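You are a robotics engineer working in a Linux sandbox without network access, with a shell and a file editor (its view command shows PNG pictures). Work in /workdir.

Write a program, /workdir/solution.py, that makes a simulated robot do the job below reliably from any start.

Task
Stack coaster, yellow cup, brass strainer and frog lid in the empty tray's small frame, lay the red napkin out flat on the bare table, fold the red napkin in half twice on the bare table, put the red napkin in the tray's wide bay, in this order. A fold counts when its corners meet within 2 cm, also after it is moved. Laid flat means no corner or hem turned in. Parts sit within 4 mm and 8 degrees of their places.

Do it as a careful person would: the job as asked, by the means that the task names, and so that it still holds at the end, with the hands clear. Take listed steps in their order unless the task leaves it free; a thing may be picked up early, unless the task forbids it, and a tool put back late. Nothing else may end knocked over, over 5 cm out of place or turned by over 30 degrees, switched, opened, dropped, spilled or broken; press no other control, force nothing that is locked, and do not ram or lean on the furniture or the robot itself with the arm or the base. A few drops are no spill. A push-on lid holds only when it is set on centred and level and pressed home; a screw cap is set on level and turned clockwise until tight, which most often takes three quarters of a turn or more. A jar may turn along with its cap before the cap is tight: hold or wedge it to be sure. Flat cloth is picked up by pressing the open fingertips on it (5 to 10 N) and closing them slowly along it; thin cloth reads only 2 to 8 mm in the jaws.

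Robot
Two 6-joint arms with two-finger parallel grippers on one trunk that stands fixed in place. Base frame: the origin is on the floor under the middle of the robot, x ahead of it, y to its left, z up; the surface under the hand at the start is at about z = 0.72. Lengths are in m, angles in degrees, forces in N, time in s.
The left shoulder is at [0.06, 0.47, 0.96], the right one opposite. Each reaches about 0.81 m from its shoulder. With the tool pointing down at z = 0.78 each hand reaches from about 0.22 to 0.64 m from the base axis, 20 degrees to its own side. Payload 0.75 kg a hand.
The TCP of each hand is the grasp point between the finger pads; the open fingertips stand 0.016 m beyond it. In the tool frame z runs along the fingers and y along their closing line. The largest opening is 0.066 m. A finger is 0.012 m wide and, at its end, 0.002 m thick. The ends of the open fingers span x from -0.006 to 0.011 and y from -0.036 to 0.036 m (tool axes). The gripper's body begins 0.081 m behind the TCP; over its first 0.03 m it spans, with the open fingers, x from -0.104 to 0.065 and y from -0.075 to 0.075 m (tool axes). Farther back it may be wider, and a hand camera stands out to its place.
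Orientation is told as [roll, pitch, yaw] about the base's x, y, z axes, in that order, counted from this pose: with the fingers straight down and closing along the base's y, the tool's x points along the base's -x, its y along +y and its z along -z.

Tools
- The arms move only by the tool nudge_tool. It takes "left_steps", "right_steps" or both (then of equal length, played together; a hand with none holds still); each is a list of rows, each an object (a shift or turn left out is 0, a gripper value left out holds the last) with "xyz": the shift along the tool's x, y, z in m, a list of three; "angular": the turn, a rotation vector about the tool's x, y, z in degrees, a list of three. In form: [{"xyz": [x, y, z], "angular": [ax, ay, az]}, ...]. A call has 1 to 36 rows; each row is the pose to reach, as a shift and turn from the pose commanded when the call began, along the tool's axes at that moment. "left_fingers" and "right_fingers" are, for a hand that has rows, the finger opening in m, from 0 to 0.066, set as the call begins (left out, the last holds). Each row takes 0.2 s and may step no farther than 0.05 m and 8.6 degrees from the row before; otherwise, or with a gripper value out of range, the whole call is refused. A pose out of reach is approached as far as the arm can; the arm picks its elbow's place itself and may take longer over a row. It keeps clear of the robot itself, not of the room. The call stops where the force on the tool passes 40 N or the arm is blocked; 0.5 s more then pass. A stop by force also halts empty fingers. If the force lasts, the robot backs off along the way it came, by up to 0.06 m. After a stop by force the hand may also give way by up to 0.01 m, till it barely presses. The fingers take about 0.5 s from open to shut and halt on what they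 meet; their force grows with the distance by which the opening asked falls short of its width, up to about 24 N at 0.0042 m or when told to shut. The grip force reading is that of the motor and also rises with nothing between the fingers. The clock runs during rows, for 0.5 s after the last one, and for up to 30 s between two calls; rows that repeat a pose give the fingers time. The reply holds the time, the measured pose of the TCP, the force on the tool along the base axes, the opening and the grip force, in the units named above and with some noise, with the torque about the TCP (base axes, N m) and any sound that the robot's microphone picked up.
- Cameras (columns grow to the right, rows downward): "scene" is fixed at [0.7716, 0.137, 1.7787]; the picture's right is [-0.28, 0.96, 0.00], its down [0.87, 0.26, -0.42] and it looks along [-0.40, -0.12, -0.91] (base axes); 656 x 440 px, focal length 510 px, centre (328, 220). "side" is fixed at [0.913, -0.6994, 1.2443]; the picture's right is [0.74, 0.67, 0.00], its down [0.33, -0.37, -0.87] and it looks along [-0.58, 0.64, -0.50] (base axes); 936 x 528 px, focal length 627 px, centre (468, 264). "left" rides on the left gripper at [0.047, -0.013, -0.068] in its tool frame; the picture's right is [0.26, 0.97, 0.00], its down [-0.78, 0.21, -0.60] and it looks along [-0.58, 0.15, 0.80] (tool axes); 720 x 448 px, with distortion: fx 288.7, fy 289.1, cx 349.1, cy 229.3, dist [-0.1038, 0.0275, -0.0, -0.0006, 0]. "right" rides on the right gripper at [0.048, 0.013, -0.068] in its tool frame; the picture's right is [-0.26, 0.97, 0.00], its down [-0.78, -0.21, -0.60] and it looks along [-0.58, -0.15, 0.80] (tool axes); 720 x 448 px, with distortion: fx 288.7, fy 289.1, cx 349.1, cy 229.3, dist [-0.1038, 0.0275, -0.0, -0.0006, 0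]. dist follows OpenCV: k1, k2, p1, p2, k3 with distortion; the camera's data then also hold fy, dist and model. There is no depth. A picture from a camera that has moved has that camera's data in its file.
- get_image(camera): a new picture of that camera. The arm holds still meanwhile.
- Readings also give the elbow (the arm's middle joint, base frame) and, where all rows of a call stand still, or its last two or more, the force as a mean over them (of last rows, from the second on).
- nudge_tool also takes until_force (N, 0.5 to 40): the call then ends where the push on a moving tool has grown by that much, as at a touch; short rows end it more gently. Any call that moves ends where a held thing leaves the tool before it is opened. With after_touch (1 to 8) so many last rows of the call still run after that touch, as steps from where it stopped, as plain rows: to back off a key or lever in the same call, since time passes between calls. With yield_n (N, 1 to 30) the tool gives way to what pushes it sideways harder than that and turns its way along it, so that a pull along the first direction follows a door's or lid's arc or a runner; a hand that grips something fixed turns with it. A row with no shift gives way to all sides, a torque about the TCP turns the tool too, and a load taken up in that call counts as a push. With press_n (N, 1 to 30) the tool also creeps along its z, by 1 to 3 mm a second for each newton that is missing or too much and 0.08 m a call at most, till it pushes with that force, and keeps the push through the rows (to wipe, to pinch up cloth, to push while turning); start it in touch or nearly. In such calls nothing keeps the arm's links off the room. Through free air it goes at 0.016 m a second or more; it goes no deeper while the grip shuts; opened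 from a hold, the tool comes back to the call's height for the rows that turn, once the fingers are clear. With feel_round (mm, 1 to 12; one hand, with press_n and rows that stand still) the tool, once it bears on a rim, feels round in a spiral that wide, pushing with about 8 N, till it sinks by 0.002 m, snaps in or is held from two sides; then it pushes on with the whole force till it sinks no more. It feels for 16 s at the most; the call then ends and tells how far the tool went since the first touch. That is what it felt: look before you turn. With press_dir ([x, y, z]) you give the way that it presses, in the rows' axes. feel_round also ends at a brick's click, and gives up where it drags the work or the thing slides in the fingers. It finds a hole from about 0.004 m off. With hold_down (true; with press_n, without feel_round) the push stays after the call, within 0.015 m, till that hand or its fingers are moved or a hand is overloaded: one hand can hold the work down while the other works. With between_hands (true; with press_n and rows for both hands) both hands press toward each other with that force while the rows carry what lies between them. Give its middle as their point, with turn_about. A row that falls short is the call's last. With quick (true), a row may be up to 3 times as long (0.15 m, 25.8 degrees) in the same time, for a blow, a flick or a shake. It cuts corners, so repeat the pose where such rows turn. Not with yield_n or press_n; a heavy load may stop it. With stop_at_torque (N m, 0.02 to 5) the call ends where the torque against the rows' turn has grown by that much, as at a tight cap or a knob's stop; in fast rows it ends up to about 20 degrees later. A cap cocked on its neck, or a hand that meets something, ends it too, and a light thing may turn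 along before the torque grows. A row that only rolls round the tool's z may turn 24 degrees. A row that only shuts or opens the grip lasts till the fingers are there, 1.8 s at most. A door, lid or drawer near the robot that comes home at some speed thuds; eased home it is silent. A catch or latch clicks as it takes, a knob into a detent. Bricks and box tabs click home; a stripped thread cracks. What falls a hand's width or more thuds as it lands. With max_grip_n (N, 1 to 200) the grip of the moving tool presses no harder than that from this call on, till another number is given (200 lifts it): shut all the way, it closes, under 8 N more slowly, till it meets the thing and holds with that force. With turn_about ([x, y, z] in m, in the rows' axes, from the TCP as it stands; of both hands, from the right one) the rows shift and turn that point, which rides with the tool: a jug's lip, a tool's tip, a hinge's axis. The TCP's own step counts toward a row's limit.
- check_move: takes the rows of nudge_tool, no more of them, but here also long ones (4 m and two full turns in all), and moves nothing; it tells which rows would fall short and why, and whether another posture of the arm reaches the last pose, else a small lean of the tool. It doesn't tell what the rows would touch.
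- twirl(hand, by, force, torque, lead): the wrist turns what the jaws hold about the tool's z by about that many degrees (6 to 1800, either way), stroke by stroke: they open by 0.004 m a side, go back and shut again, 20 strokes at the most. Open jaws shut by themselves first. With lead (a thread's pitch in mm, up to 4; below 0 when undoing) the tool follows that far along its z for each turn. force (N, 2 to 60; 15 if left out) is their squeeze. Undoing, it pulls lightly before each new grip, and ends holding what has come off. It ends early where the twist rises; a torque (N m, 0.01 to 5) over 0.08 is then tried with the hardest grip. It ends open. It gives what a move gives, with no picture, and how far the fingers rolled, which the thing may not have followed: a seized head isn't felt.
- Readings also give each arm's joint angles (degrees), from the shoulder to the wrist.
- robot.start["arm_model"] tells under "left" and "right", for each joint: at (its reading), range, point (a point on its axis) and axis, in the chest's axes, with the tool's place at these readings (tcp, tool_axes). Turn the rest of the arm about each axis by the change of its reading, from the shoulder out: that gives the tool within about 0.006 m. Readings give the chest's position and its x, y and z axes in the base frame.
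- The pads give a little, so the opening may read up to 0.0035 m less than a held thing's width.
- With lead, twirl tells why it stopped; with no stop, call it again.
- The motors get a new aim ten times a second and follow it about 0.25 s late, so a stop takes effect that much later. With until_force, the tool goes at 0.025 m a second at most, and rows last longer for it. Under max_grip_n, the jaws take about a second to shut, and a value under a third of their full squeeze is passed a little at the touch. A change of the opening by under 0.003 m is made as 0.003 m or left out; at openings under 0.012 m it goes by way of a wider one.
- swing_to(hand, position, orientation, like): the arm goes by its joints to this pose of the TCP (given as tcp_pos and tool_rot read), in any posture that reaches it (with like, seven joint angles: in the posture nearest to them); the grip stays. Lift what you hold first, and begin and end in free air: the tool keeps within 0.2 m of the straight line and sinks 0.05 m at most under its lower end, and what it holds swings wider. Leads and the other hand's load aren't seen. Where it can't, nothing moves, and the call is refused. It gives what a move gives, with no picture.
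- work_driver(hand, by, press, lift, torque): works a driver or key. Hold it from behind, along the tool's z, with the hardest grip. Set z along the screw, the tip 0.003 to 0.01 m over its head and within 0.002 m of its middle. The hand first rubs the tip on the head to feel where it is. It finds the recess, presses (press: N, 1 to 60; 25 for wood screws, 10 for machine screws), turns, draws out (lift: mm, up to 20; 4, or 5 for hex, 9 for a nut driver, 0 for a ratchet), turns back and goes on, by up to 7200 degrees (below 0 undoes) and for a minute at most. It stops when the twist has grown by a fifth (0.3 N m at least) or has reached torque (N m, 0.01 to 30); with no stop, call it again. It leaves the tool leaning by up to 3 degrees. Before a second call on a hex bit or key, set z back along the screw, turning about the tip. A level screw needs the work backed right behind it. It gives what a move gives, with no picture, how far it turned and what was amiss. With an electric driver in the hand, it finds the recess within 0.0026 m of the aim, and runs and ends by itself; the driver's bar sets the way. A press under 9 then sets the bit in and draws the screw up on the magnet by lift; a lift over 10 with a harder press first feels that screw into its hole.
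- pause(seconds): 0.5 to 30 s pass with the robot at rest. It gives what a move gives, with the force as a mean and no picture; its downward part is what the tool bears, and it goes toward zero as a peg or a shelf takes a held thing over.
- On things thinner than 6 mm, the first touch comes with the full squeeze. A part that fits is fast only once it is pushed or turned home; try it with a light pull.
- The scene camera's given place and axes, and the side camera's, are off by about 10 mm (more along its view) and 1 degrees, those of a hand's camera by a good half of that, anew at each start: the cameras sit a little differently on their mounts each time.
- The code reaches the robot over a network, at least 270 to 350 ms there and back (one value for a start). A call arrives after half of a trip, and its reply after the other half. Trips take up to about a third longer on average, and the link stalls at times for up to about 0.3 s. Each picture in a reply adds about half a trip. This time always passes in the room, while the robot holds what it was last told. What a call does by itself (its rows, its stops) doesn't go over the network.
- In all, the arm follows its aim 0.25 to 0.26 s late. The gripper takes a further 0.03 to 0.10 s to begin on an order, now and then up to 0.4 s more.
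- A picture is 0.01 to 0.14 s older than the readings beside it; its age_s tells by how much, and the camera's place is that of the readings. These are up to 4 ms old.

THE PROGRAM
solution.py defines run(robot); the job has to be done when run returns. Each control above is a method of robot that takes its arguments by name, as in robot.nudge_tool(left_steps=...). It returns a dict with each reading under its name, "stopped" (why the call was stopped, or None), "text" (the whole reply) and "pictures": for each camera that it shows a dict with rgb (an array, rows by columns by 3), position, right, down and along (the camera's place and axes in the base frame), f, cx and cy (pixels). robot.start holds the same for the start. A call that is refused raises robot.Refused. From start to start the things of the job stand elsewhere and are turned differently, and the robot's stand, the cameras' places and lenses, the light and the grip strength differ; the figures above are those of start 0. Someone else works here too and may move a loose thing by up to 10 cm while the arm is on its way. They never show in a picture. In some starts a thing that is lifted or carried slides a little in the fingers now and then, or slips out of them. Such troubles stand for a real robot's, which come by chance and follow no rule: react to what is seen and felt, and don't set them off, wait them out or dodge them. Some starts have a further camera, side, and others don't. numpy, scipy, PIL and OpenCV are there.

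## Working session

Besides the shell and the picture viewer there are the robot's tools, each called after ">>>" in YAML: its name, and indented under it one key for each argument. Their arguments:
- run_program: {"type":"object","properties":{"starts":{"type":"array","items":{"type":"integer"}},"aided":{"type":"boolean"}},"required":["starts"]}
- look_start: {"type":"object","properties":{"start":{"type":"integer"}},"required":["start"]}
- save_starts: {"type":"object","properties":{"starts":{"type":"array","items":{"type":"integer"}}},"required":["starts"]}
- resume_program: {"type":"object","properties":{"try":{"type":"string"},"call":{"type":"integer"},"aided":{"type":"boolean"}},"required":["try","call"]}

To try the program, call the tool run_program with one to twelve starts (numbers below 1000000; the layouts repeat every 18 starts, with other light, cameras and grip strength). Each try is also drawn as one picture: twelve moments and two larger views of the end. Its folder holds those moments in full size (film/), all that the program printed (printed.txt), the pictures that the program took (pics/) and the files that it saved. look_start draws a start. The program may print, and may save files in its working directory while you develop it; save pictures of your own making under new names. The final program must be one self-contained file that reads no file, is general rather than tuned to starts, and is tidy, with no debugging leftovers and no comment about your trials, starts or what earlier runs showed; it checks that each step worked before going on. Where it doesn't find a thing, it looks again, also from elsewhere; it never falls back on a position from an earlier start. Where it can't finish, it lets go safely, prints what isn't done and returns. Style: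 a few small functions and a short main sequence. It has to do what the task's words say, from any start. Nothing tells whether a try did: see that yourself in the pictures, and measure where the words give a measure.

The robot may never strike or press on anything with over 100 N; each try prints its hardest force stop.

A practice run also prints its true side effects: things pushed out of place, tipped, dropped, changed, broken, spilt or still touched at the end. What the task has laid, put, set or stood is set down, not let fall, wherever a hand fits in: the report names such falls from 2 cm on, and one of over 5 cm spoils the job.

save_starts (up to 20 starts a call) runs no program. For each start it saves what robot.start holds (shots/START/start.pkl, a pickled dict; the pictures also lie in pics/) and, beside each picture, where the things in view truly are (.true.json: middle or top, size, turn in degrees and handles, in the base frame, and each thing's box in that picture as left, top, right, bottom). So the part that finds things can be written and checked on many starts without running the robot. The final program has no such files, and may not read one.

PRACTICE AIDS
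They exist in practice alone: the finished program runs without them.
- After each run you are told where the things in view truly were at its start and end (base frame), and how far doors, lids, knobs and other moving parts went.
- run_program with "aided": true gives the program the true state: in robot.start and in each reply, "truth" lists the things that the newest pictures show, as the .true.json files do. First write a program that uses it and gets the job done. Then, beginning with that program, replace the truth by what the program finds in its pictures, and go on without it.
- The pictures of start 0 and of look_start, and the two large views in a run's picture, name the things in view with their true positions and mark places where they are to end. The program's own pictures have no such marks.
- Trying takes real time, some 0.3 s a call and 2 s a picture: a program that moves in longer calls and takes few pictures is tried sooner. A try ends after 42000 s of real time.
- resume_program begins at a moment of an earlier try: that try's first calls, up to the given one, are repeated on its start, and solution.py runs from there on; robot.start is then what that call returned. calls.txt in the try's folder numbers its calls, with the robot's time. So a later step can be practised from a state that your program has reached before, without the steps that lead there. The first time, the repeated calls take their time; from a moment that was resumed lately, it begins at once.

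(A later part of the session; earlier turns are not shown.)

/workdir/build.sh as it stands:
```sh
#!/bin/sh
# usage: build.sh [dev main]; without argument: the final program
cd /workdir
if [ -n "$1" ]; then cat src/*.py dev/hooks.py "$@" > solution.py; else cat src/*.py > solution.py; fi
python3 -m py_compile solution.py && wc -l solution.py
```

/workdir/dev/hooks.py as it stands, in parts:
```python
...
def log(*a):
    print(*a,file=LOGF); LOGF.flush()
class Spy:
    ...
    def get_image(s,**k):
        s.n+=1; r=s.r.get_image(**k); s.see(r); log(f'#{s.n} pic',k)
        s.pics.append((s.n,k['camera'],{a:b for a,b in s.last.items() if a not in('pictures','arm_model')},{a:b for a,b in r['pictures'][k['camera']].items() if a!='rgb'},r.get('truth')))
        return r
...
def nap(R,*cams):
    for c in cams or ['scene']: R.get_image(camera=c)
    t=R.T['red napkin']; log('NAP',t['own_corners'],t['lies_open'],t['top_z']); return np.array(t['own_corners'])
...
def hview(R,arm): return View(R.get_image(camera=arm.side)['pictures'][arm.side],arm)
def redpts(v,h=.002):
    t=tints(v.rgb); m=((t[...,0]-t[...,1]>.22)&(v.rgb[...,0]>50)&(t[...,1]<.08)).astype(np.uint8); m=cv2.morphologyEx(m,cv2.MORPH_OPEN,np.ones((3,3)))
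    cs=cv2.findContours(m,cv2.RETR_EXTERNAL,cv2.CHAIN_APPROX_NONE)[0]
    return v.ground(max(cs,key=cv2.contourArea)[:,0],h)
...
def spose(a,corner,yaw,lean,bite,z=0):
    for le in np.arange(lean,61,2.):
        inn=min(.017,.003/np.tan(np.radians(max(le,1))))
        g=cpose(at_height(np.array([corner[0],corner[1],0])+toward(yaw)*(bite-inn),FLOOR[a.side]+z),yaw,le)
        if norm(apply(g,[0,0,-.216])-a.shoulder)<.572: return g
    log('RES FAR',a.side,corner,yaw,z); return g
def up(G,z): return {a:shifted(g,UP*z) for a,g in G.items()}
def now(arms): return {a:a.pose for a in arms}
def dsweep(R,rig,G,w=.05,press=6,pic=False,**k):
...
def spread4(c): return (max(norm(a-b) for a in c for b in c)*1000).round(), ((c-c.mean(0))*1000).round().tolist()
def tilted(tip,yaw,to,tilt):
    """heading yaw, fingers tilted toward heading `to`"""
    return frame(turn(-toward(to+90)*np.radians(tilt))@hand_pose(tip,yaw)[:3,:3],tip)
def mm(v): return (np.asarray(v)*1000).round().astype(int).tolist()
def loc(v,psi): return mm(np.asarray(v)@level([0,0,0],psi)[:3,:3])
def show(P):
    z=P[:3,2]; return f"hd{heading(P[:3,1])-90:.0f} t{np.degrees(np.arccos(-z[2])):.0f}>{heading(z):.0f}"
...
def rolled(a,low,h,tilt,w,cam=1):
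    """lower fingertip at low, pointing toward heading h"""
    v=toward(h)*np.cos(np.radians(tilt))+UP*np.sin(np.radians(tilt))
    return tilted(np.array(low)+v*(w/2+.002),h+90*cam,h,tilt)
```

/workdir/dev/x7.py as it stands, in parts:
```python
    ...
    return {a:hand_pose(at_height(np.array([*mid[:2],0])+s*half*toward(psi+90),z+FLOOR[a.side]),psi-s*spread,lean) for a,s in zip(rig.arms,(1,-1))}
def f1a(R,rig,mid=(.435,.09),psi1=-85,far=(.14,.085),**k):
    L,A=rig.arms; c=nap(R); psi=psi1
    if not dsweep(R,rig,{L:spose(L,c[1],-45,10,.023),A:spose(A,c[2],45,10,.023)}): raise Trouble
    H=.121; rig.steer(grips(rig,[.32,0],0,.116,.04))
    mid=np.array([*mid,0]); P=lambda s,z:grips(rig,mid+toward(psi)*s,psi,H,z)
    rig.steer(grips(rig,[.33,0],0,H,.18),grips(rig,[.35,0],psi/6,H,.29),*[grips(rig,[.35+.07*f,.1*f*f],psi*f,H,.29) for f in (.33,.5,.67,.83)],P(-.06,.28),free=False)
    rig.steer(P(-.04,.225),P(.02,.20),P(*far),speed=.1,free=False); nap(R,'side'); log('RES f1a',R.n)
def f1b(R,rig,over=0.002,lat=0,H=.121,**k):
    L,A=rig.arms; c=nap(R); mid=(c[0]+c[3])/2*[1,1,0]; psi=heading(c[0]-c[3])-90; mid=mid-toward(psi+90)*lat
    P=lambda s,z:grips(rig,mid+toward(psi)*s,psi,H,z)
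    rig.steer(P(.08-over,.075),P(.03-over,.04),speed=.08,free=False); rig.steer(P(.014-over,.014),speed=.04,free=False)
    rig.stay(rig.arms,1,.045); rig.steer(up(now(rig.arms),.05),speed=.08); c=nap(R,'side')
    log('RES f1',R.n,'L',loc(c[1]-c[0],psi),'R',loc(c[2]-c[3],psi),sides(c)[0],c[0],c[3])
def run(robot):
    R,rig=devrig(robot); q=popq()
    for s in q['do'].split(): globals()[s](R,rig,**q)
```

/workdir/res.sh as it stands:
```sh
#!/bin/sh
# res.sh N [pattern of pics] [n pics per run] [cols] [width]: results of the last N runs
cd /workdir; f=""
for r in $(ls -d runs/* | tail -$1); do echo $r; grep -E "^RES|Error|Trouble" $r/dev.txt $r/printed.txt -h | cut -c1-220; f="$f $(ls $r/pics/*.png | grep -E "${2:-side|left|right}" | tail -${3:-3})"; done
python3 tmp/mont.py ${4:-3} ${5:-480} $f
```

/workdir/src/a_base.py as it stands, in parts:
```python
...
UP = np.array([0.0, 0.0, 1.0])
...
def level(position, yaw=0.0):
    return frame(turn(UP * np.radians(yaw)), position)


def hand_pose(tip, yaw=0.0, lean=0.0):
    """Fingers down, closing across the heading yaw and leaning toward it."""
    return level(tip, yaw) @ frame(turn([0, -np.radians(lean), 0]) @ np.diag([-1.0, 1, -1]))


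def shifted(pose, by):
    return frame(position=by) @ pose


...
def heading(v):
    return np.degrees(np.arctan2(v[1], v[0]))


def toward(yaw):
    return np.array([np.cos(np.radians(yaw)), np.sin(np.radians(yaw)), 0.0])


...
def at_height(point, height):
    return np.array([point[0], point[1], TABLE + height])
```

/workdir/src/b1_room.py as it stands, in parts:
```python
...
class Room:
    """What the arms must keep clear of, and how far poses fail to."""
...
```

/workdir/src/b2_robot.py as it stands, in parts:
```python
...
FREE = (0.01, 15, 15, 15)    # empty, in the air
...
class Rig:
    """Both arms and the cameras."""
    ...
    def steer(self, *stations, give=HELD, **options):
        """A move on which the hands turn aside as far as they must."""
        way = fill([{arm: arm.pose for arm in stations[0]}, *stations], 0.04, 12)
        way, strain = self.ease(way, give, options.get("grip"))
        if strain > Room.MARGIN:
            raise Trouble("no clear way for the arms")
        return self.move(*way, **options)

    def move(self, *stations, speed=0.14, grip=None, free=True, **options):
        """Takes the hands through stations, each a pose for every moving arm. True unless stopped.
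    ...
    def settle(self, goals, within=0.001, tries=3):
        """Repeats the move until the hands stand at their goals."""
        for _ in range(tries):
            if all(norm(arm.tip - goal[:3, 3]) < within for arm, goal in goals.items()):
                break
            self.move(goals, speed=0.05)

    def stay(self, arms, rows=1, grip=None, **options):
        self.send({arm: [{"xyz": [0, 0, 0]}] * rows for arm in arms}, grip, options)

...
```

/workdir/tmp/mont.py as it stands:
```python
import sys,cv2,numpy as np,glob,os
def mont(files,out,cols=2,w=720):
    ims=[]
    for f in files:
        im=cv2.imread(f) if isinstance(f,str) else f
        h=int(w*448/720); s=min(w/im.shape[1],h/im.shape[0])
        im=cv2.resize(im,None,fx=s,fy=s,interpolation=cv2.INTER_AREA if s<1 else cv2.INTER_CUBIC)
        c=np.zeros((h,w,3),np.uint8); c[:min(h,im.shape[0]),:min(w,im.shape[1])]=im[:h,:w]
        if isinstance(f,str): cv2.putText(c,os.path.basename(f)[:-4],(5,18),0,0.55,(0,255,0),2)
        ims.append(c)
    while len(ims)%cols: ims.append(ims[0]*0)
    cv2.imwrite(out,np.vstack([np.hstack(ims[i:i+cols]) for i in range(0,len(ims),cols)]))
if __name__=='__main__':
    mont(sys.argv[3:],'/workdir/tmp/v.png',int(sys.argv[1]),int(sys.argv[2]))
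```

>>> resume_program:
  try: "043_start0"
  call: 149
  aided: true

```text
start 0: the program ran to its end; ended at 274 s after 18 calls; force stops 0; side effects: cup lotus was pushed out of place; dish frog was pushed out of place; cup carved was pushed out of place; picture: runs/063_start0/film.png
truly, at the start (base frame, m): wooden coaster middle [0.597, 0.286, 0.728], turned 164.0 degrees; yellow guest cup middle [0.587, 0.156, 0.745], turned 103.0 degrees; brass strainer middle [0.428, 0.124, 0.736], turned 94.0 degrees; frog lid middle [0.366, 0.035, 0.737], turned -45.0 degrees; red napkin middle [0.399, -0.296, 0.738], its own corners [[0.318, -0.228, 0.749], [0.323, -0.365, 0.748], [0.481, -0.365, 0.725], [0.466, -0.215, 0.73]], 31% lying open; bare table top [0.493, 0.04, 0.72], turned -90.0 degrees; tray's wide bay top [0.385, 0.364, 0.726], turned -90.0 degrees; guest tray middle [0.385, 0.32, 0.728], turned -90.0 degrees; bamboo dish middle [0.401, -0.297, 0.731], turned -86.0 degrees; spare wooden slat middle [0.692, 0.385, 0.886], turned -90.0 degrees; white-rimmed tasting cup middle [0.795, 0.153, 0.754], turned -160.0 degrees
truly, at the end (base frame, m): wooden coaster middle [0.665, 0.268, 0.728], turned 167.0 degrees; yellow guest cup middle [0.387, 0.229, 0.751], turned 134.0 degrees; brass strainer middle [0.387, 0.229, 0.77], turned 136.0 degrees; frog lid middle [0.387, 0.228, 0.797], turned 10.0 degrees; red napkin middle [0.461, 0.067, 0.724], its own corners [[0.587, 0.159, 0.721], [0.592, 0.127, 0.721], [0.33, 0.12, 0.728], [0.318, 0.119, 0.721]], 51% lying open; bare table top [0.493, 0.04, 0.72], turned -90.0 degrees; tray's wide bay top [0.385, 0.364, 0.726], turned -90.0 degrees; white-rimmed tasting cup middle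 [0.795, 0.153, 0.754], turned -160.0 degrees; guest tray middle [0.385, 0.32, 0.728], turned -90.0 degrees; pitted tasting cup middle [0.827, 0.057, 0.756], turned 175.0 degrees; wooden tea tray middle [0.815, 0.015, 0.73], turned -91.0 degrees; moss-glazed tasting cup middle [0.799, -0.031, 0.754], turned 150.0 degrees; spare wooden slat middle [0.688, 0.399, 0.885], turned -92.0 degrees; black tasting cup middle [0.824, -0.13, 0.756], turned 125.0 degrees; two-frog rock figurine middle [0.775, 0.433, 0.823], turned -92.0 degrees; white tea cup middle [0.697, 0.472, 0.872], turned 143.0 degrees
truly, parts that move: tea scale tare button slides from 0 (shut) to 2 (open) mm: -0 at the start, -0 to -0 on the way, -0 at the end
```

```bash
cd /workdir && ./res.sh 1 'side|scene' 5 2 640; grep -E "NAP|ease|miss" runs/063_start0/dev.txt | tail -24 | cut -c1-200
```

```text
runs/063_start0
RES Q dict(do='f1a f1b')
RES sweep left [-0. -2.  1.] [-0. -3. -2.] [ -7. -10.  -2.] w 0.0016
RES sweep right [ 0.  3. -0.] [ 0.  4. -1.] [ 0.  5. -1.] w 0.0016
RES f1a 12
RES f1 18 L [32, 4, 0] R [-1, 12, 7] [ 32. 262.  12. 272.] [0.587 0.159 0.721] [0.318 0.119 0.721]
   miss r [1.9 0.1 6.7]
   miss l [-0.2 -2.5  1.9]
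   miss r [-0.2  2.5  0.8]
   ease 0.0 ['hd-45 t10>-45', 'hd45 t10>45']
   miss l [ 5.7  7.2 -3.8]
   miss r [-1.9 -0.7 -1.5]
   ease 0.5 ['hd-122 t22>-68', 'hd-40 t37>63']
   miss l [-2.   2.3 -6.6]
   miss r [ 4.9 -4.9 -8.7]
   ease 0.4 ['hd-113 t45>-57', 'hd-40 t10>-38']
   miss l [-5.2 -3.7  0.1]
   miss r [ 2.8 -5.1 -3.6]
NAP [[0.59, 0.131, 0.721], [0.571, -0.033, 0.805], [0.319, -0.058, 0.809], [0.316, 0.125, 0.721]] 0.74 0.818
NAP [[0.591, 0.131, 0.721], [0.571, -0.033, 0.805], [0.319, -0.058, 0.809], [0.316, 0.125, 0.721]] 0.74 0.818
   ease 0.4 ['hd-129 t18>-57', 'hd-44 t16>56']
   miss l [-1.7  0.1 -2.8]
   miss r [ 6.  -3.6  0.6]
   ease 0.4 ['hd-132 t15>-55', 'hd-45 t20>60']
   miss l [-1.9 -1.9 -0.7]
   miss r [ 6.7 -5.4 -2.2]
   ease 0.5 ['hd-132 t16>-54', 'hd-45 t20>60']
   miss l [-1.5  4.3 -7.5]
   miss r [  3.   -7.1 -10.9]
NAP [[0.587, 0.159, 0.721], [0.592, 0.127, 0.721], [0.33, 0.12, 0.728], [0.318, 0.119, 0.721]] 0.51 0.738
```

View /workdir/tmp/v.png

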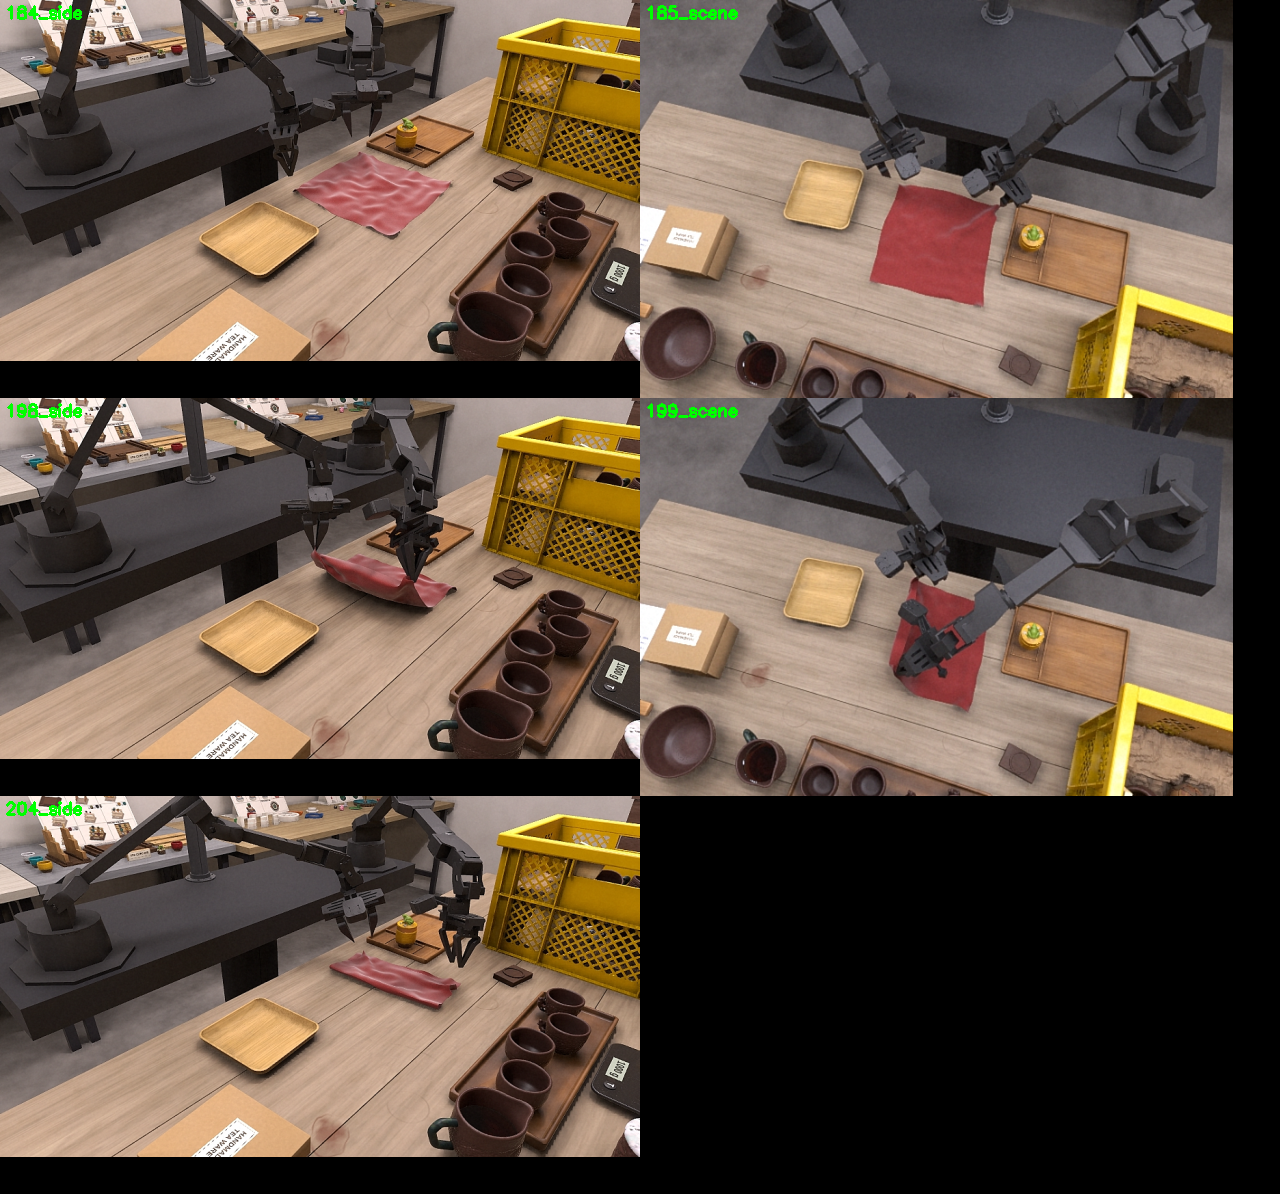

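```bash
cd /workdir && python3 - <<'E'
s=open('dev/x7.py').read()
s=s.replace("def f1b(R,rig,over=0.002,lat=0,H=.121,**k):","def f1b(R,rig,over=0.002,lat=0,H=.121,arc=((.14,.108),(.095,.10),(.06,.078),(.033,.045)),**k):")
s=s.replace("    rig.steer(P(.08-over,.075),P(.03-over,.04),speed=.08,free=False); rig.steer(P(.014-over,.014),speed=.04,free=False)\n",
"""    for s_,z in arc:
        rig.steer(P(s_-over,z),speed=.08,free=False); c2=nap(R); log('RES arc',s_,z,loc(c2[0]-c[0],psi),loc(c2[3]-c[3],psi))
    rig.steer(P(.014-over,.014),speed=.04,free=False)
""")
open('dev/x7.py','w').write(s)
E
sed -n '158,163p' runs/063_start0/calls.txt | cut -c1-100; echo "dict(do='f1b')" > dev/q.txt; ./build.sh dev/x7.py
```

```text
158 257.0 s nudge_tool
159 258.8 s nudge_tool
160 263.7 s nudge_tool
161 264.0 s get_image
162 264.6 s get_image
163 268.2 s nudge_tool
575 solution.py
```

>>> resume_program:
  try: "063_start0"
  call: 161
  aided: true

```text
start 0: the program ran to its end; ended at 280 s after 13 calls; force stops 0; side effects: cup lotus was pushed out of place; dish frog was pushed out of place; cup carved was pushed out of place; picture: runs/064_start0/film.png
truly, at the start (base frame, m): wooden coaster middle [0.597, 0.286, 0.728], turned 164.0 degrees; yellow guest cup middle [0.587, 0.156, 0.745], turned 103.0 degrees; brass strainer middle [0.428, 0.124, 0.736], turned 94.0 degrees; frog lid middle [0.366, 0.035, 0.737], turned -45.0 degrees; red napkin middle [0.399, -0.296, 0.738], its own corners [[0.318, -0.228, 0.749], [0.323, -0.365, 0.748], [0.481, -0.365, 0.725], [0.466, -0.215, 0.73]], 31% lying open; bare table top [0.493, 0.04, 0.72], turned -90.0 degrees; tray's wide bay top [0.385, 0.364, 0.726], turned -90.0 degrees; guest tray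 middle [0.385, 0.32, 0.728], turned -90.0 degrees; bamboo dish middle [0.401, -0.297, 0.731], turned -86.0 degrees; spare wooden slat middle [0.692, 0.385, 0.886], turned -90.0 degrees; white-rimmed tasting cup middle [0.795, 0.153, 0.754], turned -160.0 degrees
truly, at the end (base frame, m): wooden coaster middle [0.665, 0.268, 0.728], turned 167.0 degrees; yellow guest cup middle [0.387, 0.229, 0.751], turned 134.0 degrees; brass strainer middle [0.387, 0.229, 0.77], turned 136.0 degrees; frog lid middle [0.387, 0.228, 0.797], turned 10.0 degrees; red napkin middle [0.46, 0.07, 0.724], its own corners [[0.589, 0.155, 0.721], [0.589, 0.128, 0.722], [0.331, 0.129, 0.727], [0.318, 0.119, 0.721]], 50% lying open; bare table top [0.493, 0.04, 0.72], turned -90.0 degrees; tray's wide bay top [0.385, 0.364, 0.726], turned -90.0 degrees; white-rimmed tasting cup middle [0.795, 0.153, 0.754], turned -160.0 degrees; guest tray middle [0.385, 0.32, 0.728], turned -90.0 degrees; pitted tasting cup middle [0.827, 0.057, 0.756], turned 175.0 degrees; wooden tea tray middle [0.815, 0.015, 0.73], turned -91.0 degrees; moss-glazed tasting cup middle [0.799, -0.031, 0.754], turned 150.0 degrees; spare wooden slat middle [0.688, 0.399, 0.885], turned -92.0 degrees; black tasting cup middle [0.824, -0.13, 0.756], turned 125.0 degrees; two-frog rock figurine middle [0.775, 0.433, 0.823], turned -92.0 degrees; tea scale tare button middle [0.924, -0.005, 0.739], slid to -0.0 (shut 0.0, open 0.002)
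truly, parts that move: tea scale tare button slides from 0 (shut) to 2 (open) mm: -0 at the start, -0 to -0 on the way, -0 at the end
```

```bash
cd /workdir && ./res.sh 1 'side' 1 1 900
```

```text
runs/064_start0
RES Q dict(do='f1b')
RES arc 0.14 0.108 [-10, -2, 0] [2, 0, 0]
RES arc 0.095 0.1 [-11, -2, 0] [2, 0, 0]
RES arc 0.06 0.078 [-18, -2, 0] [5, 1, 0]
RES arc 0.033 0.045 [-18, -2, 0] [5, 1, 0]
RES f1 13 L [27, -1, 1] R [-10, 13, 6] [ 27. 258.  16. 273.] [0.589 0.155 0.721] [0.318 0.119 0.721]
```

```bash
cd /workdir; ls runs/064_start0/pics | tail -8; python3 - <<'E'
from PIL import Image
import glob
fs=[sorted(glob.glob('runs/063_start0/pics/*side.png'))[-2],sorted(glob.glob('runs/064_start0/pics/*side.png'))[-1]]
W=Image.new('RGB',(1200,440))
for i,f in enumerate(fs): W.paste(Image.open(f).crop((440,170,740,390)).resize((600,440),Image.LANCZOS),(600*i,0))
W.save('tmp/v.png')
E
grep NAP runs/064_start0/dev.txt | cut -c1-140
```

```text
204_scene.json
204_scene.png
206_scene.json
206_scene.png
208_scene.json
208_scene.png
212_side.json
212_side.png
NAP [[0.591, 0.131, 0.721], [0.571, -0.033, 0.805], [0.319, -0.058, 0.809], [0.316, 0.125, 0.721]] 0.74 0.818
NAP [[0.589, 0.141, 0.721], [0.584, 0.001, 0.818], [0.331, -0.007, 0.841], [0.316, 0.123, 0.721]] 0.61 0.851
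NAP [[0.589, 0.142, 0.721], [0.584, 0.048, 0.81], [0.33, 0.04, 0.835], [0.316, 0.123, 0.721]] 0.51 0.844
NAP [[0.589, 0.149, 0.721], [0.583, 0.084, 0.795], [0.329, 0.072, 0.812], [0.317, 0.12, 0.721]] 0.5 0.82
NAP [[0.589, 0.149, 0.721], [0.586, 0.108, 0.765], [0.329, 0.099, 0.782], [0.317, 0.12, 0.721]] 0.48 0.788
NAP [[0.589, 0.155, 0.721], [0.589, 0.128, 0.722], [0.331, 0.129, 0.727], [0.318, 0.119, 0.721]] 0.5 0.743
```

View /workdir/tmp/v.png

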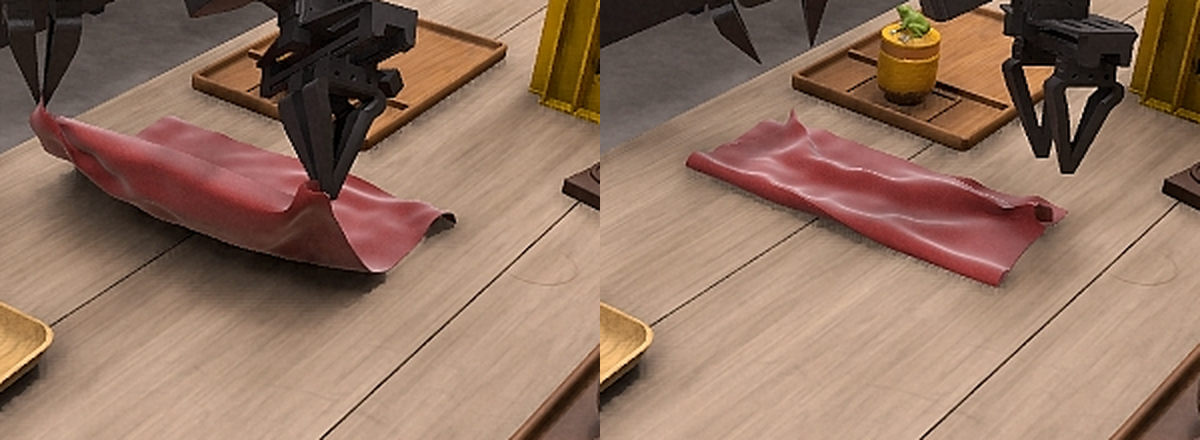

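```bash
cd /workdir
python3 - <<'E'
s=open('dev/x7.py').read()
s=s.replace("mid=(.435,.09),psi1=-85,far=(.14,.085)","mid=(.435,.10),psi1=-85,far=(.15,.10)")
s=s.replace("rig.steer(P(-.04,.225),P(.02,.20),P(*far),speed=.1,free=False)","rig.steer(P(-.05,.245),P(0,.22),P(.09,.20),P(*far),speed=.1,free=False)")
s=s.replace("""        rig.steer(P(s_-over,z),speed=.08,free=False); c2=nap(R); log('RES arc',s_,z,loc(c2[0]-c[0],psi),loc(c2[3]-c[3],psi))
    rig.steer(P(.014-over,.014),speed=.04,free=False)
""","""        rig.steer(P(s_-over,z),speed=.08,free=False)
    c2=nap(R); log('RES arc',loc(c2[0]-c[0],psi),loc(c2[3]-c[3],psi),c2[0],c2[3]); c=c2; mid=(c[0]+c[3])/2*[1,1,0]; psi=heading(c[0]-c[3])-90
    rig.steer(P(.014-over,.014),speed=.04,free=False)
""").replace("arc=((.14,.108),(.095,.10),(.06,.078),(.033,.045))","arc=((.135,.105),(.095,.095),(.06,.073),(.033,.043))")
open('dev/x7.py','w').write(s)
E
cat > tmp/cr.py <<'E'
import sys,glob
from PIL import Image,ImageDraw
# cr.py NRUNS NPICS COLS [pattern] [width]: last pictures; side cropped to the work area
n,k,cols=map(int,sys.argv[1:4]); pat=sys.argv[4].split('|') if len(sys.argv)>4 else ['side']; w=int(sys.argv[5]) if len(sys.argv)>5 else 480; h=int(w*.66)
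fs=[f for r in sorted(glob.glob('runs/*'))[-n:] for f in [f for f in sorted(glob.glob(r+'/pics/*.png'),key=lambda f:int(f.split('/')[-1].split('_')[0])) if any(p in f.split('/')[-1] for p in pat)][-k:]]
W=Image.new('RGB',(w*cols,h*((len(fs)+cols-1)//cols)))
for i,f in enumerate(fs):
    im=Image.open(f); im=im.crop((410,165,740,383)) if 'side' in f else im.crop((120,60,640,403)) if 'scene' not in f else im
    im=im.resize((w,h),Image.LANCZOS); ImageDraw.Draw(im).text((2,2),f[5:8]+' '+f.split('/')[-1][:-4],fill=(0,255,0)); W.paste(im,(w*(i%cols),h*(i//cols)))
W.save('tmp/v.png')
E
cat > r.sh <<'E'
#!/bin/sh
cd /workdir; for r in $(ls -d runs/* | tail -$1); do echo $r; grep -E "^RES|Error|Trouble|blocked|out of reach" $r/dev.txt $r/printed.txt -h | cut -c1-240; done; python3 tmp/cr.py "$@"
E
chmod +x r.sh; echo "dict(do='f1a f1b')" > dev/q.txt; ./build.sh dev/x7.py
```

```text
576 solution.py
```

>>> resume_program:
  try: "043_start0"
  call: 149
  aided: true

```text
start 0: the program ran to its end; ended at 275 s after 22 calls; force stops 0; side effects: cup lotus was pushed out of place; dish frog was pushed out of place; cup carved was pushed out of place; picture: runs/065_start0/film.png
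truly, at the start (base frame, m): wooden coaster middle [0.597, 0.286, 0.728], turned 164.0 degrees; yellow guest cup middle [0.587, 0.156, 0.745], turned 103.0 degrees; brass strainer middle [0.428, 0.124, 0.736], turned 94.0 degrees; frog lid middle [0.366, 0.035, 0.737], turned -45.0 degrees; red napkin middle [0.399, -0.296, 0.738], its own corners [[0.318, -0.228, 0.749], [0.323, -0.365, 0.748], [0.481, -0.365, 0.725], [0.466, -0.215, 0.73]], 31% lying open; bare table top [0.493, 0.04, 0.72], turned -90.0 degrees; tray's wide bay top [0.385, 0.364, 0.726], turned -90.0 degrees; guest tray middle [0.385, 0.32, 0.728], turned -90.0 degrees; bamboo dish middle [0.401, -0.297, 0.731], turned -86.0 degrees; spare wooden slat middle [0.692, 0.385, 0.886], turned -90.0 degrees; white-rimmed tasting cup middle [0.795, 0.153, 0.754], turned -160.0 degrees
truly, at the end (base frame, m): wooden coaster middle [0.665, 0.268, 0.728], turned 167.0 degrees; yellow guest cup middle [0.387, 0.229, 0.751], turned 134.0 degrees; brass strainer middle [0.387, 0.229, 0.77], turned 136.0 degrees; frog lid middle [0.387, 0.228, 0.797], turned 10.0 degrees; red napkin middle [0.463, 0.021, 0.724], its own corners [[0.58, 0.124, 0.721], [0.58, 0.104, 0.723], [0.323, 0.053, 0.731], [0.316, 0.053, 0.721]], 50% lying open; bare table top [0.493, 0.04, 0.72], turned -90.0 degrees; tray's wide bay top [0.385, 0.364, 0.726], turned -90.0 degrees; white-rimmed tasting cup middle [0.795, 0.153, 0.754], turned -160.0 degrees; pitted tasting cup middle [0.827, 0.057, 0.756], turned 175.0 degrees; wooden tea tray middle [0.815, 0.015, 0.73], turned -91.0 degrees; moss-glazed tasting cup middle [0.799, -0.031, 0.754], turned 150.0 degrees; guest tray middle [0.385, 0.32, 0.728], turned -90.0 degrees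; spare wooden slat middle [0.688, 0.399, 0.885], turned -92.0 degrees; bamboo dish middle [0.402, -0.297, 0.731], turned -86.0 degrees; black tasting cup middle [0.824, -0.13, 0.756], turned 125.0 degrees; tea scale tare button middle [0.924, -0.005, 0.739], slid to -0.0 (shut 0.0, open 0.002)
truly, parts that move: tea scale tare button slides from 0 (shut) to 2 (open) mm: -0 at the start, -0 to -0 on the way, -0 at the end
```

```bash
cd /workdir && ./r.sh 1 2 2 side 560
```

```text
runs/065_start0
RES Q dict(do='f1a f1b')
RES sweep left [-0. -2.  1.] [-0. -3. -2.] [ -5. -10.  -2.] w 0.0016
RES sweep right [ 0.  3. -1.] [ 0.  3. -1.] [ 0.  5. -1.] w 0.0014
RES f1a 12
RES arc [-13, -1, 0] [10, 0, 0] [0.581 0.113 0.721] [0.315 0.055 0.721]
RES f1 22 L [20, -4, 2] R [1, 7, 10] [ 20. 262.   7. 273.] [0.58  0.124 0.721] [0.316 0.053 0.721]
```

View /workdir/tmp/v.png

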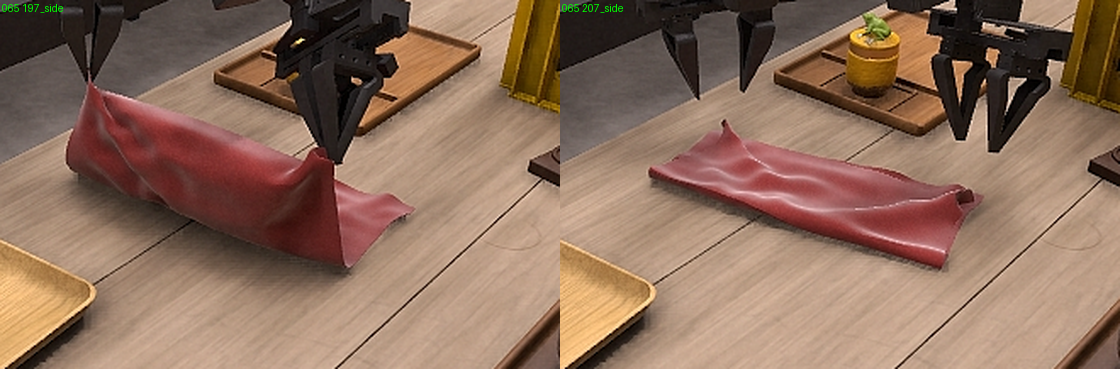

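```bash
cd /workdir
python3 - <<'E'
s=open('dev/x7.py').read()
s=s.replace("def run(robot):",'''FIX=(0,4,4,4)
def k2a(R,rig,tilt=35,deep=.004,along=.018,wM=.03,lift=.04,hd=-50,tiltD=42,**k):
    L,A=rig.arms; c=nap(R); D=c[3]*[1,1,0]; psi=heading(c[0]-c[3]); u=toward(psi); n=toward(psi+90); M=D-n*.135
    P=lambda d,z:rolled(A,at_height(M+u*along+n*d,FLOOR['right']+z),psi+90,tilt,wM,1)
    rig.steer(up(now(rig.arms),.06),give=FREE); rig.steer({A:hand_pose(at_height(M-n*.04,.13),psi+90,10)},give=FREE)
    rig.steer({L:rolled(L,at_height(D+n*.02,.09),psi+hd,tiltD,.03,-1),A:P(-.02,.06)},grip=wM,give=FREE)
    pts=redpts(hview(R,A),.004); q=(pts-D)@level([0,0,0],psi)[:3,:3]; edge=np.median(q[(q[:,0]>.015)&(q[:,0]<.04)&(q[:,1]<-.1),1]); end=np.median(q[(q[:,1]<edge+.03)&(q[:,1]>edge+.008)&(q[:,0]<.03),0])
    M=D+u*end+n*edge; log('RES M',mm([end,edge]),psi)
    rig.steer({A:P(-.012,.02)},{A:P(-.012,.001)},speed=.06,give=FIX); rig.settle({A:P(-.012,.001)},tries=1)
    rig.move({A:P(deep,.001)},speed=.04); R.get_image(camera='right'); rig.stay([A],1,0); c2=nap(R,'right'); log('RES pinch',A.width,'T-B',loc(c[2]-c[3],psi),loc(c2[2]-c2[3],psi))
    rig.move({A:shifted(A.pose,UP*lift+n*.006)},speed=.06); c2=nap(R,'left','side'); log('RES k2a',R.n,loc(c2[2]-D,psi),loc(c2[3]-D,psi),'tip',loc(A.tip-D,psi))
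def k2b(R,rig,enter=.07,ins=.02,stop=.018,wD=.034,hd=-50,tiltD=42,**k):
    L,A=rig.arms; c=nap(R); D=c[3]*[1,1,0]; psi=heading(c[0]-c[3]); u=toward(psi); n=toward(psi+90)
    P=lambda s,t,z=.001:rolled(L,at_height(D+u*s-n*t,FLOOR['left']+z),psi+hd,tiltD,wD,-1)
    rig.steer({L:P(-.02,enter-.02,.03)},{L:P(-.012,enter-.012)},grip=wD,speed=.08,give=FIX); R.get_image(camera='left')
    rig.steer({L:P(ins,enter)},speed=.05,give=FIX); R.get_image(camera='left')
    rig.steer({L:P(ins,stop+.015)},{L:P(ins-.006,stop)},speed=.04,give=FIX); c2=nap(R,'left'); log('RES slid',loc(c2[2]-D,psi),loc(c2[3]-D,psi))
    rig.stay([L],1,0); c2=nap(R,'left','side'); log('RES k2b',R.n,L.width,'in hand',loc(c2[2]-L.tip,psi),loc(c2[3]-L.tip,psi),'tips',loc(L.tip-D,psi),loc(A.tip-D,psi))
def run(robot):''')
open('dev/x7.py','w').write(s)
E
echo "dict(do='k2a k2b')" > dev/q.txt; ./build.sh dev/x7.py
```

```text
594 solution.py
```

>>> resume_program:
  try: "065_start0"
  call: 171
  aided: true

```text
start 0: the program ran to its end; ended at 314 s after 24 calls; force stops 0; side effects: cup lotus was pushed out of place; dish frog was pushed out of place; cup carved was pushed out of place; guest napkin is still touched; picture: runs/066_start0/film.png
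truly, at the start (base frame, m): wooden coaster middle [0.597, 0.286, 0.728], turned 164.0 degrees; yellow guest cup middle [0.587, 0.156, 0.745], turned 103.0 degrees; brass strainer middle [0.428, 0.124, 0.736], turned 94.0 degrees; frog lid middle [0.366, 0.035, 0.737], turned -45.0 degrees; red napkin middle [0.399, -0.296, 0.738], its own corners [[0.318, -0.228, 0.749], [0.323, -0.365, 0.748], [0.481, -0.365, 0.725], [0.466, -0.215, 0.73]], 31% lying open; bare table top [0.493, 0.04, 0.72], turned -90.0 degrees; tray's wide bay top [0.385, 0.364, 0.726], turned -90.0 degrees; guest tray middle [0.385, 0.32, 0.728], turned -90.0 degrees; bamboo dish middle [0.401, -0.297, 0.731], turned -86.0 degrees; spare wooden slat middle [0.692, 0.385, 0.886], turned -90.0 degrees; white-rimmed tasting cup middle [0.795, 0.153, 0.754], turned -160.0 degrees
truly, at the end (base frame, m): wooden coaster middle [0.665, 0.268, 0.728], turned 167.0 degrees; yellow guest cup middle [0.387, 0.229, 0.751], turned 134.0 degrees; brass strainer middle [0.387, 0.229, 0.77], turned 136.0 degrees; frog lid middle [0.387, 0.228, 0.797], turned 10.0 degrees; red napkin middle [0.458, 0.024, 0.729], its own corners [[0.582, 0.117, 0.721], [0.581, 0.097, 0.723], [0.326, 0.068, 0.721], [0.312, 0.065, 0.721]], 48% lying open; bare table top [0.493, 0.04, 0.72], turned -90.0 degrees; tray's wide bay top [0.385, 0.364, 0.726], turned -90.0 degrees; bamboo dish middle [0.402, -0.297, 0.731], turned -86.0 degrees; guest tray middle [0.385, 0.32, 0.728], turned -90.0 degrees
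truly, parts that move: tea scale tare button slides from 0 (shut) to 2 (open) mm: -0 at the start, -0 to -0 on the way, -0 at the end
```

```bash
cd /workdir && ./r.sh 1 9 3 'side|left|right' 440
```

```text
runs/066_start0
RES Q dict(do='k2a k2b')
RES M [-16, -119] 15.052920769707352
RES pinch 0.0022 T-B [7, -2, 10] [7, -2, 10]
RES k2a 14 [5, 7, 728] [0, 11, 721] tip [1, -93, 771]
RES STRAIN 4.8 ['hd-129 t42>-39']
RES STRAIN 5.1 ['hd-129 t42>-38']
RES STRAIN 4.9 ['hd-129 t42>-39']
RES slid [22, 9, 721] [3, 9, 721]
RES k2b 24 0.0 in hand [-8, 30, -12] [-22, 30, -12] tips [21, -29, 733] [9, -102, 775]
```

View /workdir/tmp/v.png

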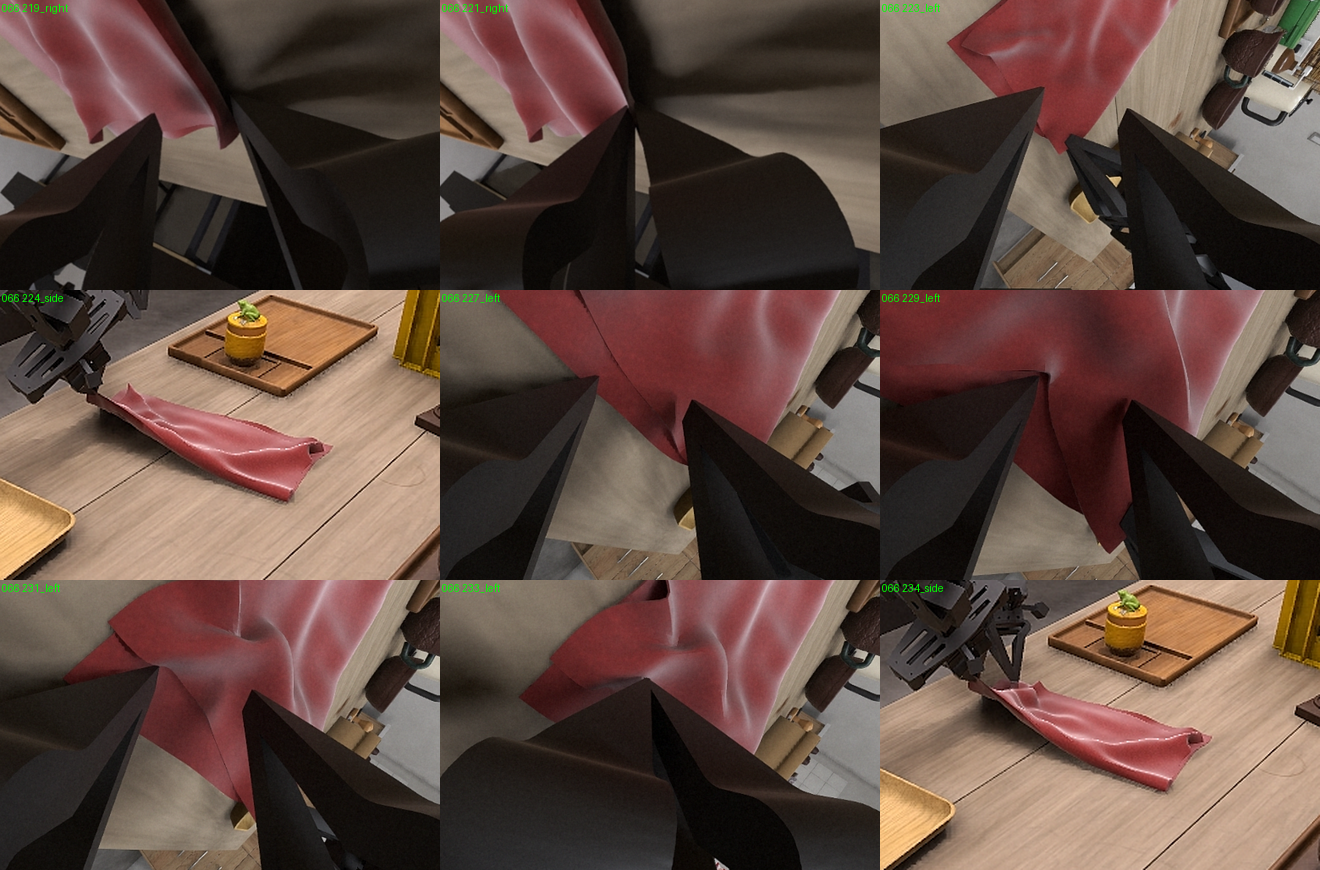

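```bash
cd /workdir
python3 - <<'E'
s=open('dev/x7.py').read()
s=s.replace("def run(robot):",'''def findM(R,A,D,psi):
    pts=redpts(hview(R,A),.004); q=(pts-D)@level([0,0,0],psi)[:3,:3]; edge=np.median(q[(q[:,0]>.015)&(q[:,0]<.04)&(q[:,1]<-.1),1]); end=np.median(q[(q[:,1]<edge+.03)&(q[:,1]>edge+.008)&(q[:,0]<.03),0])
    log('RES M',mm([end,edge]),psi); return D+toward(psi)*end+toward(psi+90)*edge
def m2a(R,rig,tilt=35,deep=.009,along=.02,wM=.03,bite=.024,drag=.055,leanD=30,**k):
    L,A=rig.arms; c=nap(R); D=c[3]*[1,1,0]; psi=heading(c[0]-c[3]); u=toward(psi); n=toward(psi+90); M=D-n*.135
    P=lambda d,z:rolled(A,at_height(M+u*along+n*d,FLOOR['right']+z),psi+90,tilt,wM,1)
    G={L:spose(L,D,psi-45,leanD,bite)}
    rig.steer(up(now(rig.arms),.06),give=FREE); rig.steer({A:hand_pose(at_height(M-n*.04,.13),psi+90,10)},give=FREE)
    rig.steer({L:up(G,.07)[L],A:P(-.02,.06)},grip=wM,give=FREE); M=findM(R,A,D,psi)
    rig.steer({A:P(-.012,.02)},{A:P(-.012,.001)},speed=.06,give=FIX); rig.settle({A:P(-.012,.001)},tries=1)
    rig.move({A:P(deep,.001)},speed=.04); rig.stay([A],1,0); R.get_image(camera='right'); log('RES pinch',A.width)
    dsweep(R,rig,G,.064); c=nap(R,'left'); log('RES tips T,B in hand',loc(c[2]-L.tip,psi),loc(c[3]-L.tip,psi),'tips',loc(L.tip-D,psi),loc(A.tip-D,psi))
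    S=now(rig.arms); rig.steer(up(S,.025),{a:shifted(g,UP*.09-u*drag) for a,g in S.items()},speed=.08,free=False)
    c=nap(R,'side'); log('RES m2a',R.n,'free',c[0],c[1],'held',loc(c[2]-L.tip,psi),loc(c[3]-L.tip,psi),'tips',loc(L.tip-c[0],psi),loc(A.tip-c[0],psi))
def m2b(R,rig,psi=15,zrel=.022,short=.012,latL=-.012,span_=.10,pitch=30,op=.03,yawD=90,wipe=0,arc=((.19,.105,.2),(.135,.108,.5),(.095,.098,.7),(.06,.076,.87),(.033,.048,1)),**k):
    L,A=rig.arms; c=nap(R); T=(c[0]+c[1])/2*[1,1,0]; u=toward(psi); n=toward(psi+90)
    def P(s,z,f=1):
        return {L:hand_pose(at_height(T-u*s+n*latL,z),psi-45+yawD*f,30-(30+pitch)*f),
                A:tilted(at_height(T-u*(s+.006)+n*(latL-span_),z+FLOOR['right']),psi+180-180*f,psi+90,35+15*np.sin(np.pi*f))}
    rig.steer(*[P(*a) for a in arc[:2]],speed=.08,free=False); nap(R,'side')
    rig.steer(*[P(*a) for a in arc[2:]],speed=.08,free=False); c2=nap(R,'side'); log('RES free moved',loc(c2[0]-c[0],psi)); T=(c2[0]+c2[1])/2*[1,1,0]
    rig.steer(P(short,zrel),speed=.04,free=False)
    c=nap(R,'side'); E=lambda c:[loc(c[i]-at_height(T,0),psi) for i in range(4)]; log('RES held',R.n,E(c),[show(a.pose) for a in rig.arms])
    rig.stay([L],1,op); rig.stay([A],1,.016); c=nap(R,'side'); log('RES open',E(c))
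    rig.steer({L:shifted(L.pose,toward(psi+45)*.02+UP*.01),A:shifted(A.pose,-n*.035+UP*.005)},speed=.06)
    rig.steer(up(now(rig.arms),.06),speed=.08); c=nap(R,'left','side'); log('RES f2',R.n,E(c),spread4(c)[0])
def run(robot):''')
open('dev/x7.py','w').write(s)
E
echo "dict(do='m2a m2b')" > dev/q.txt; ./build.sh dev/x7.py
```

```text
620 solution.py
```

>>> resume_program:
  try: "065_start0"
  call: 171
  aided: true

```text
start 0: the program ran to its end; ended at 333 s after 31 calls; force stops 0; side effects: cup lotus was pushed out of place; dish frog was pushed out of place; cup carved was pushed out of place; picture: runs/067_start0/film.png
truly, at the start (base frame, m): wooden coaster middle [0.597, 0.286, 0.728], turned 164.0 degrees; yellow guest cup middle [0.587, 0.156, 0.745], turned 103.0 degrees; brass strainer middle [0.428, 0.124, 0.736], turned 94.0 degrees; frog lid middle [0.366, 0.035, 0.737], turned -45.0 degrees; red napkin middle [0.399, -0.296, 0.738], its own corners [[0.318, -0.228, 0.749], [0.323, -0.365, 0.748], [0.481, -0.365, 0.725], [0.466, -0.215, 0.73]], 31% lying open; bare table top [0.493, 0.04, 0.72], turned -90.0 degrees; tray's wide bay top [0.385, 0.364, 0.726], turned -90.0 degrees; guest tray middle [0.385, 0.32, 0.728], turned -90.0 degrees; bamboo dish middle [0.401, -0.297, 0.731], turned -86.0 degrees; spare wooden slat middle [0.692, 0.385, 0.886], turned -90.0 degrees; white-rimmed tasting cup middle [0.795, 0.153, 0.754], turned -160.0 degrees
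truly, at the end (base frame, m): wooden coaster middle [0.665, 0.268, 0.728], turned 167.0 degrees; yellow guest cup middle [0.387, 0.229, 0.751], turned 134.0 degrees; brass strainer middle [0.387, 0.229, 0.77], turned 136.0 degrees; frog lid middle [0.387, 0.228, 0.797], turned 10.0 degrees; red napkin middle [0.456, 0.01, 0.726], its own corners [[0.523, 0.073, 0.723], [0.521, 0.053, 0.721], [0.529, 0.076, 0.726], [0.522, 0.076, 0.742]], 26% lying open; bare table top [0.493, 0.04, 0.72], turned -90.0 degrees; tray's wide bay top [0.385, 0.364, 0.726], turned -90.0 degrees; guest tray middle [0.385, 0.32, 0.728], turned -90.0 degrees; bamboo dish middle [0.402, -0.297, 0.731], turned -86.0 degrees; white-rimmed tasting cup middle [0.795, 0.153, 0.754], turned -160.0 degrees; moss-glazed tasting cup middle [0.799, -0.031, 0.754], turned 150.0 degrees; wooden tea tray middle [0.815, 0.015, 0.73], turned -91.0 degrees; black tasting cup middle [0.824, -0.13, 0.756], turned 125.0 degrees; pitted tasting cup middle [0.827, 0.057, 0.756], turned 175.0 degrees; spare wooden slat middle [0.688, 0.399, 0.885], turned -92.0 degrees; tea serving jug middle [0.813, -0.269, 0.764], turned -130.0 degrees
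truly, parts that move: tea scale tare button slides from 0 (shut) to 2 (open) mm: -0 at the start, -0 to -0 on the way, -0 at the end
```

```bash
cd /workdir && ./r.sh 1 9 3 'side|left|right' 440
```

```text
runs/067_start0
RES Q dict(do='m2a m2b')
RES M [-18, -119] 15.052920769707352
RES pinch 0.0019
RES sweep left [-1. -3. -0.] [-1. -5. -2.] [-1. -7. -2.] w 0.0024
RES tips T,B in hand [-14, 22, 11] [-14, 19, 11] tips [17, -27, 724] [5, -96, 735]
RES m2a 17 free [0.488 0.097 0.724] [0.488 0.078 0.722] held [-16, 21, 12] [-15, 18, 12] tips [-214, -17, 77] [-235, -88, 97]
RES free moved [3, 0, -1]
RES held 24 [[23, 1, 1], [14, -17, 2], [-20, -14, 47], [-21, -16, 48]] ['hd59 t30>-123', 'hd17 t35>104']
RES open [[22, -1, 3], [16, -19, 2], [27, -1, 6], [0, -4, 45]]
RES f2 31 [[28, -24, 3], [21, -42, 1], [34, -22, 6], [28, -20, 22]] 31.0
```

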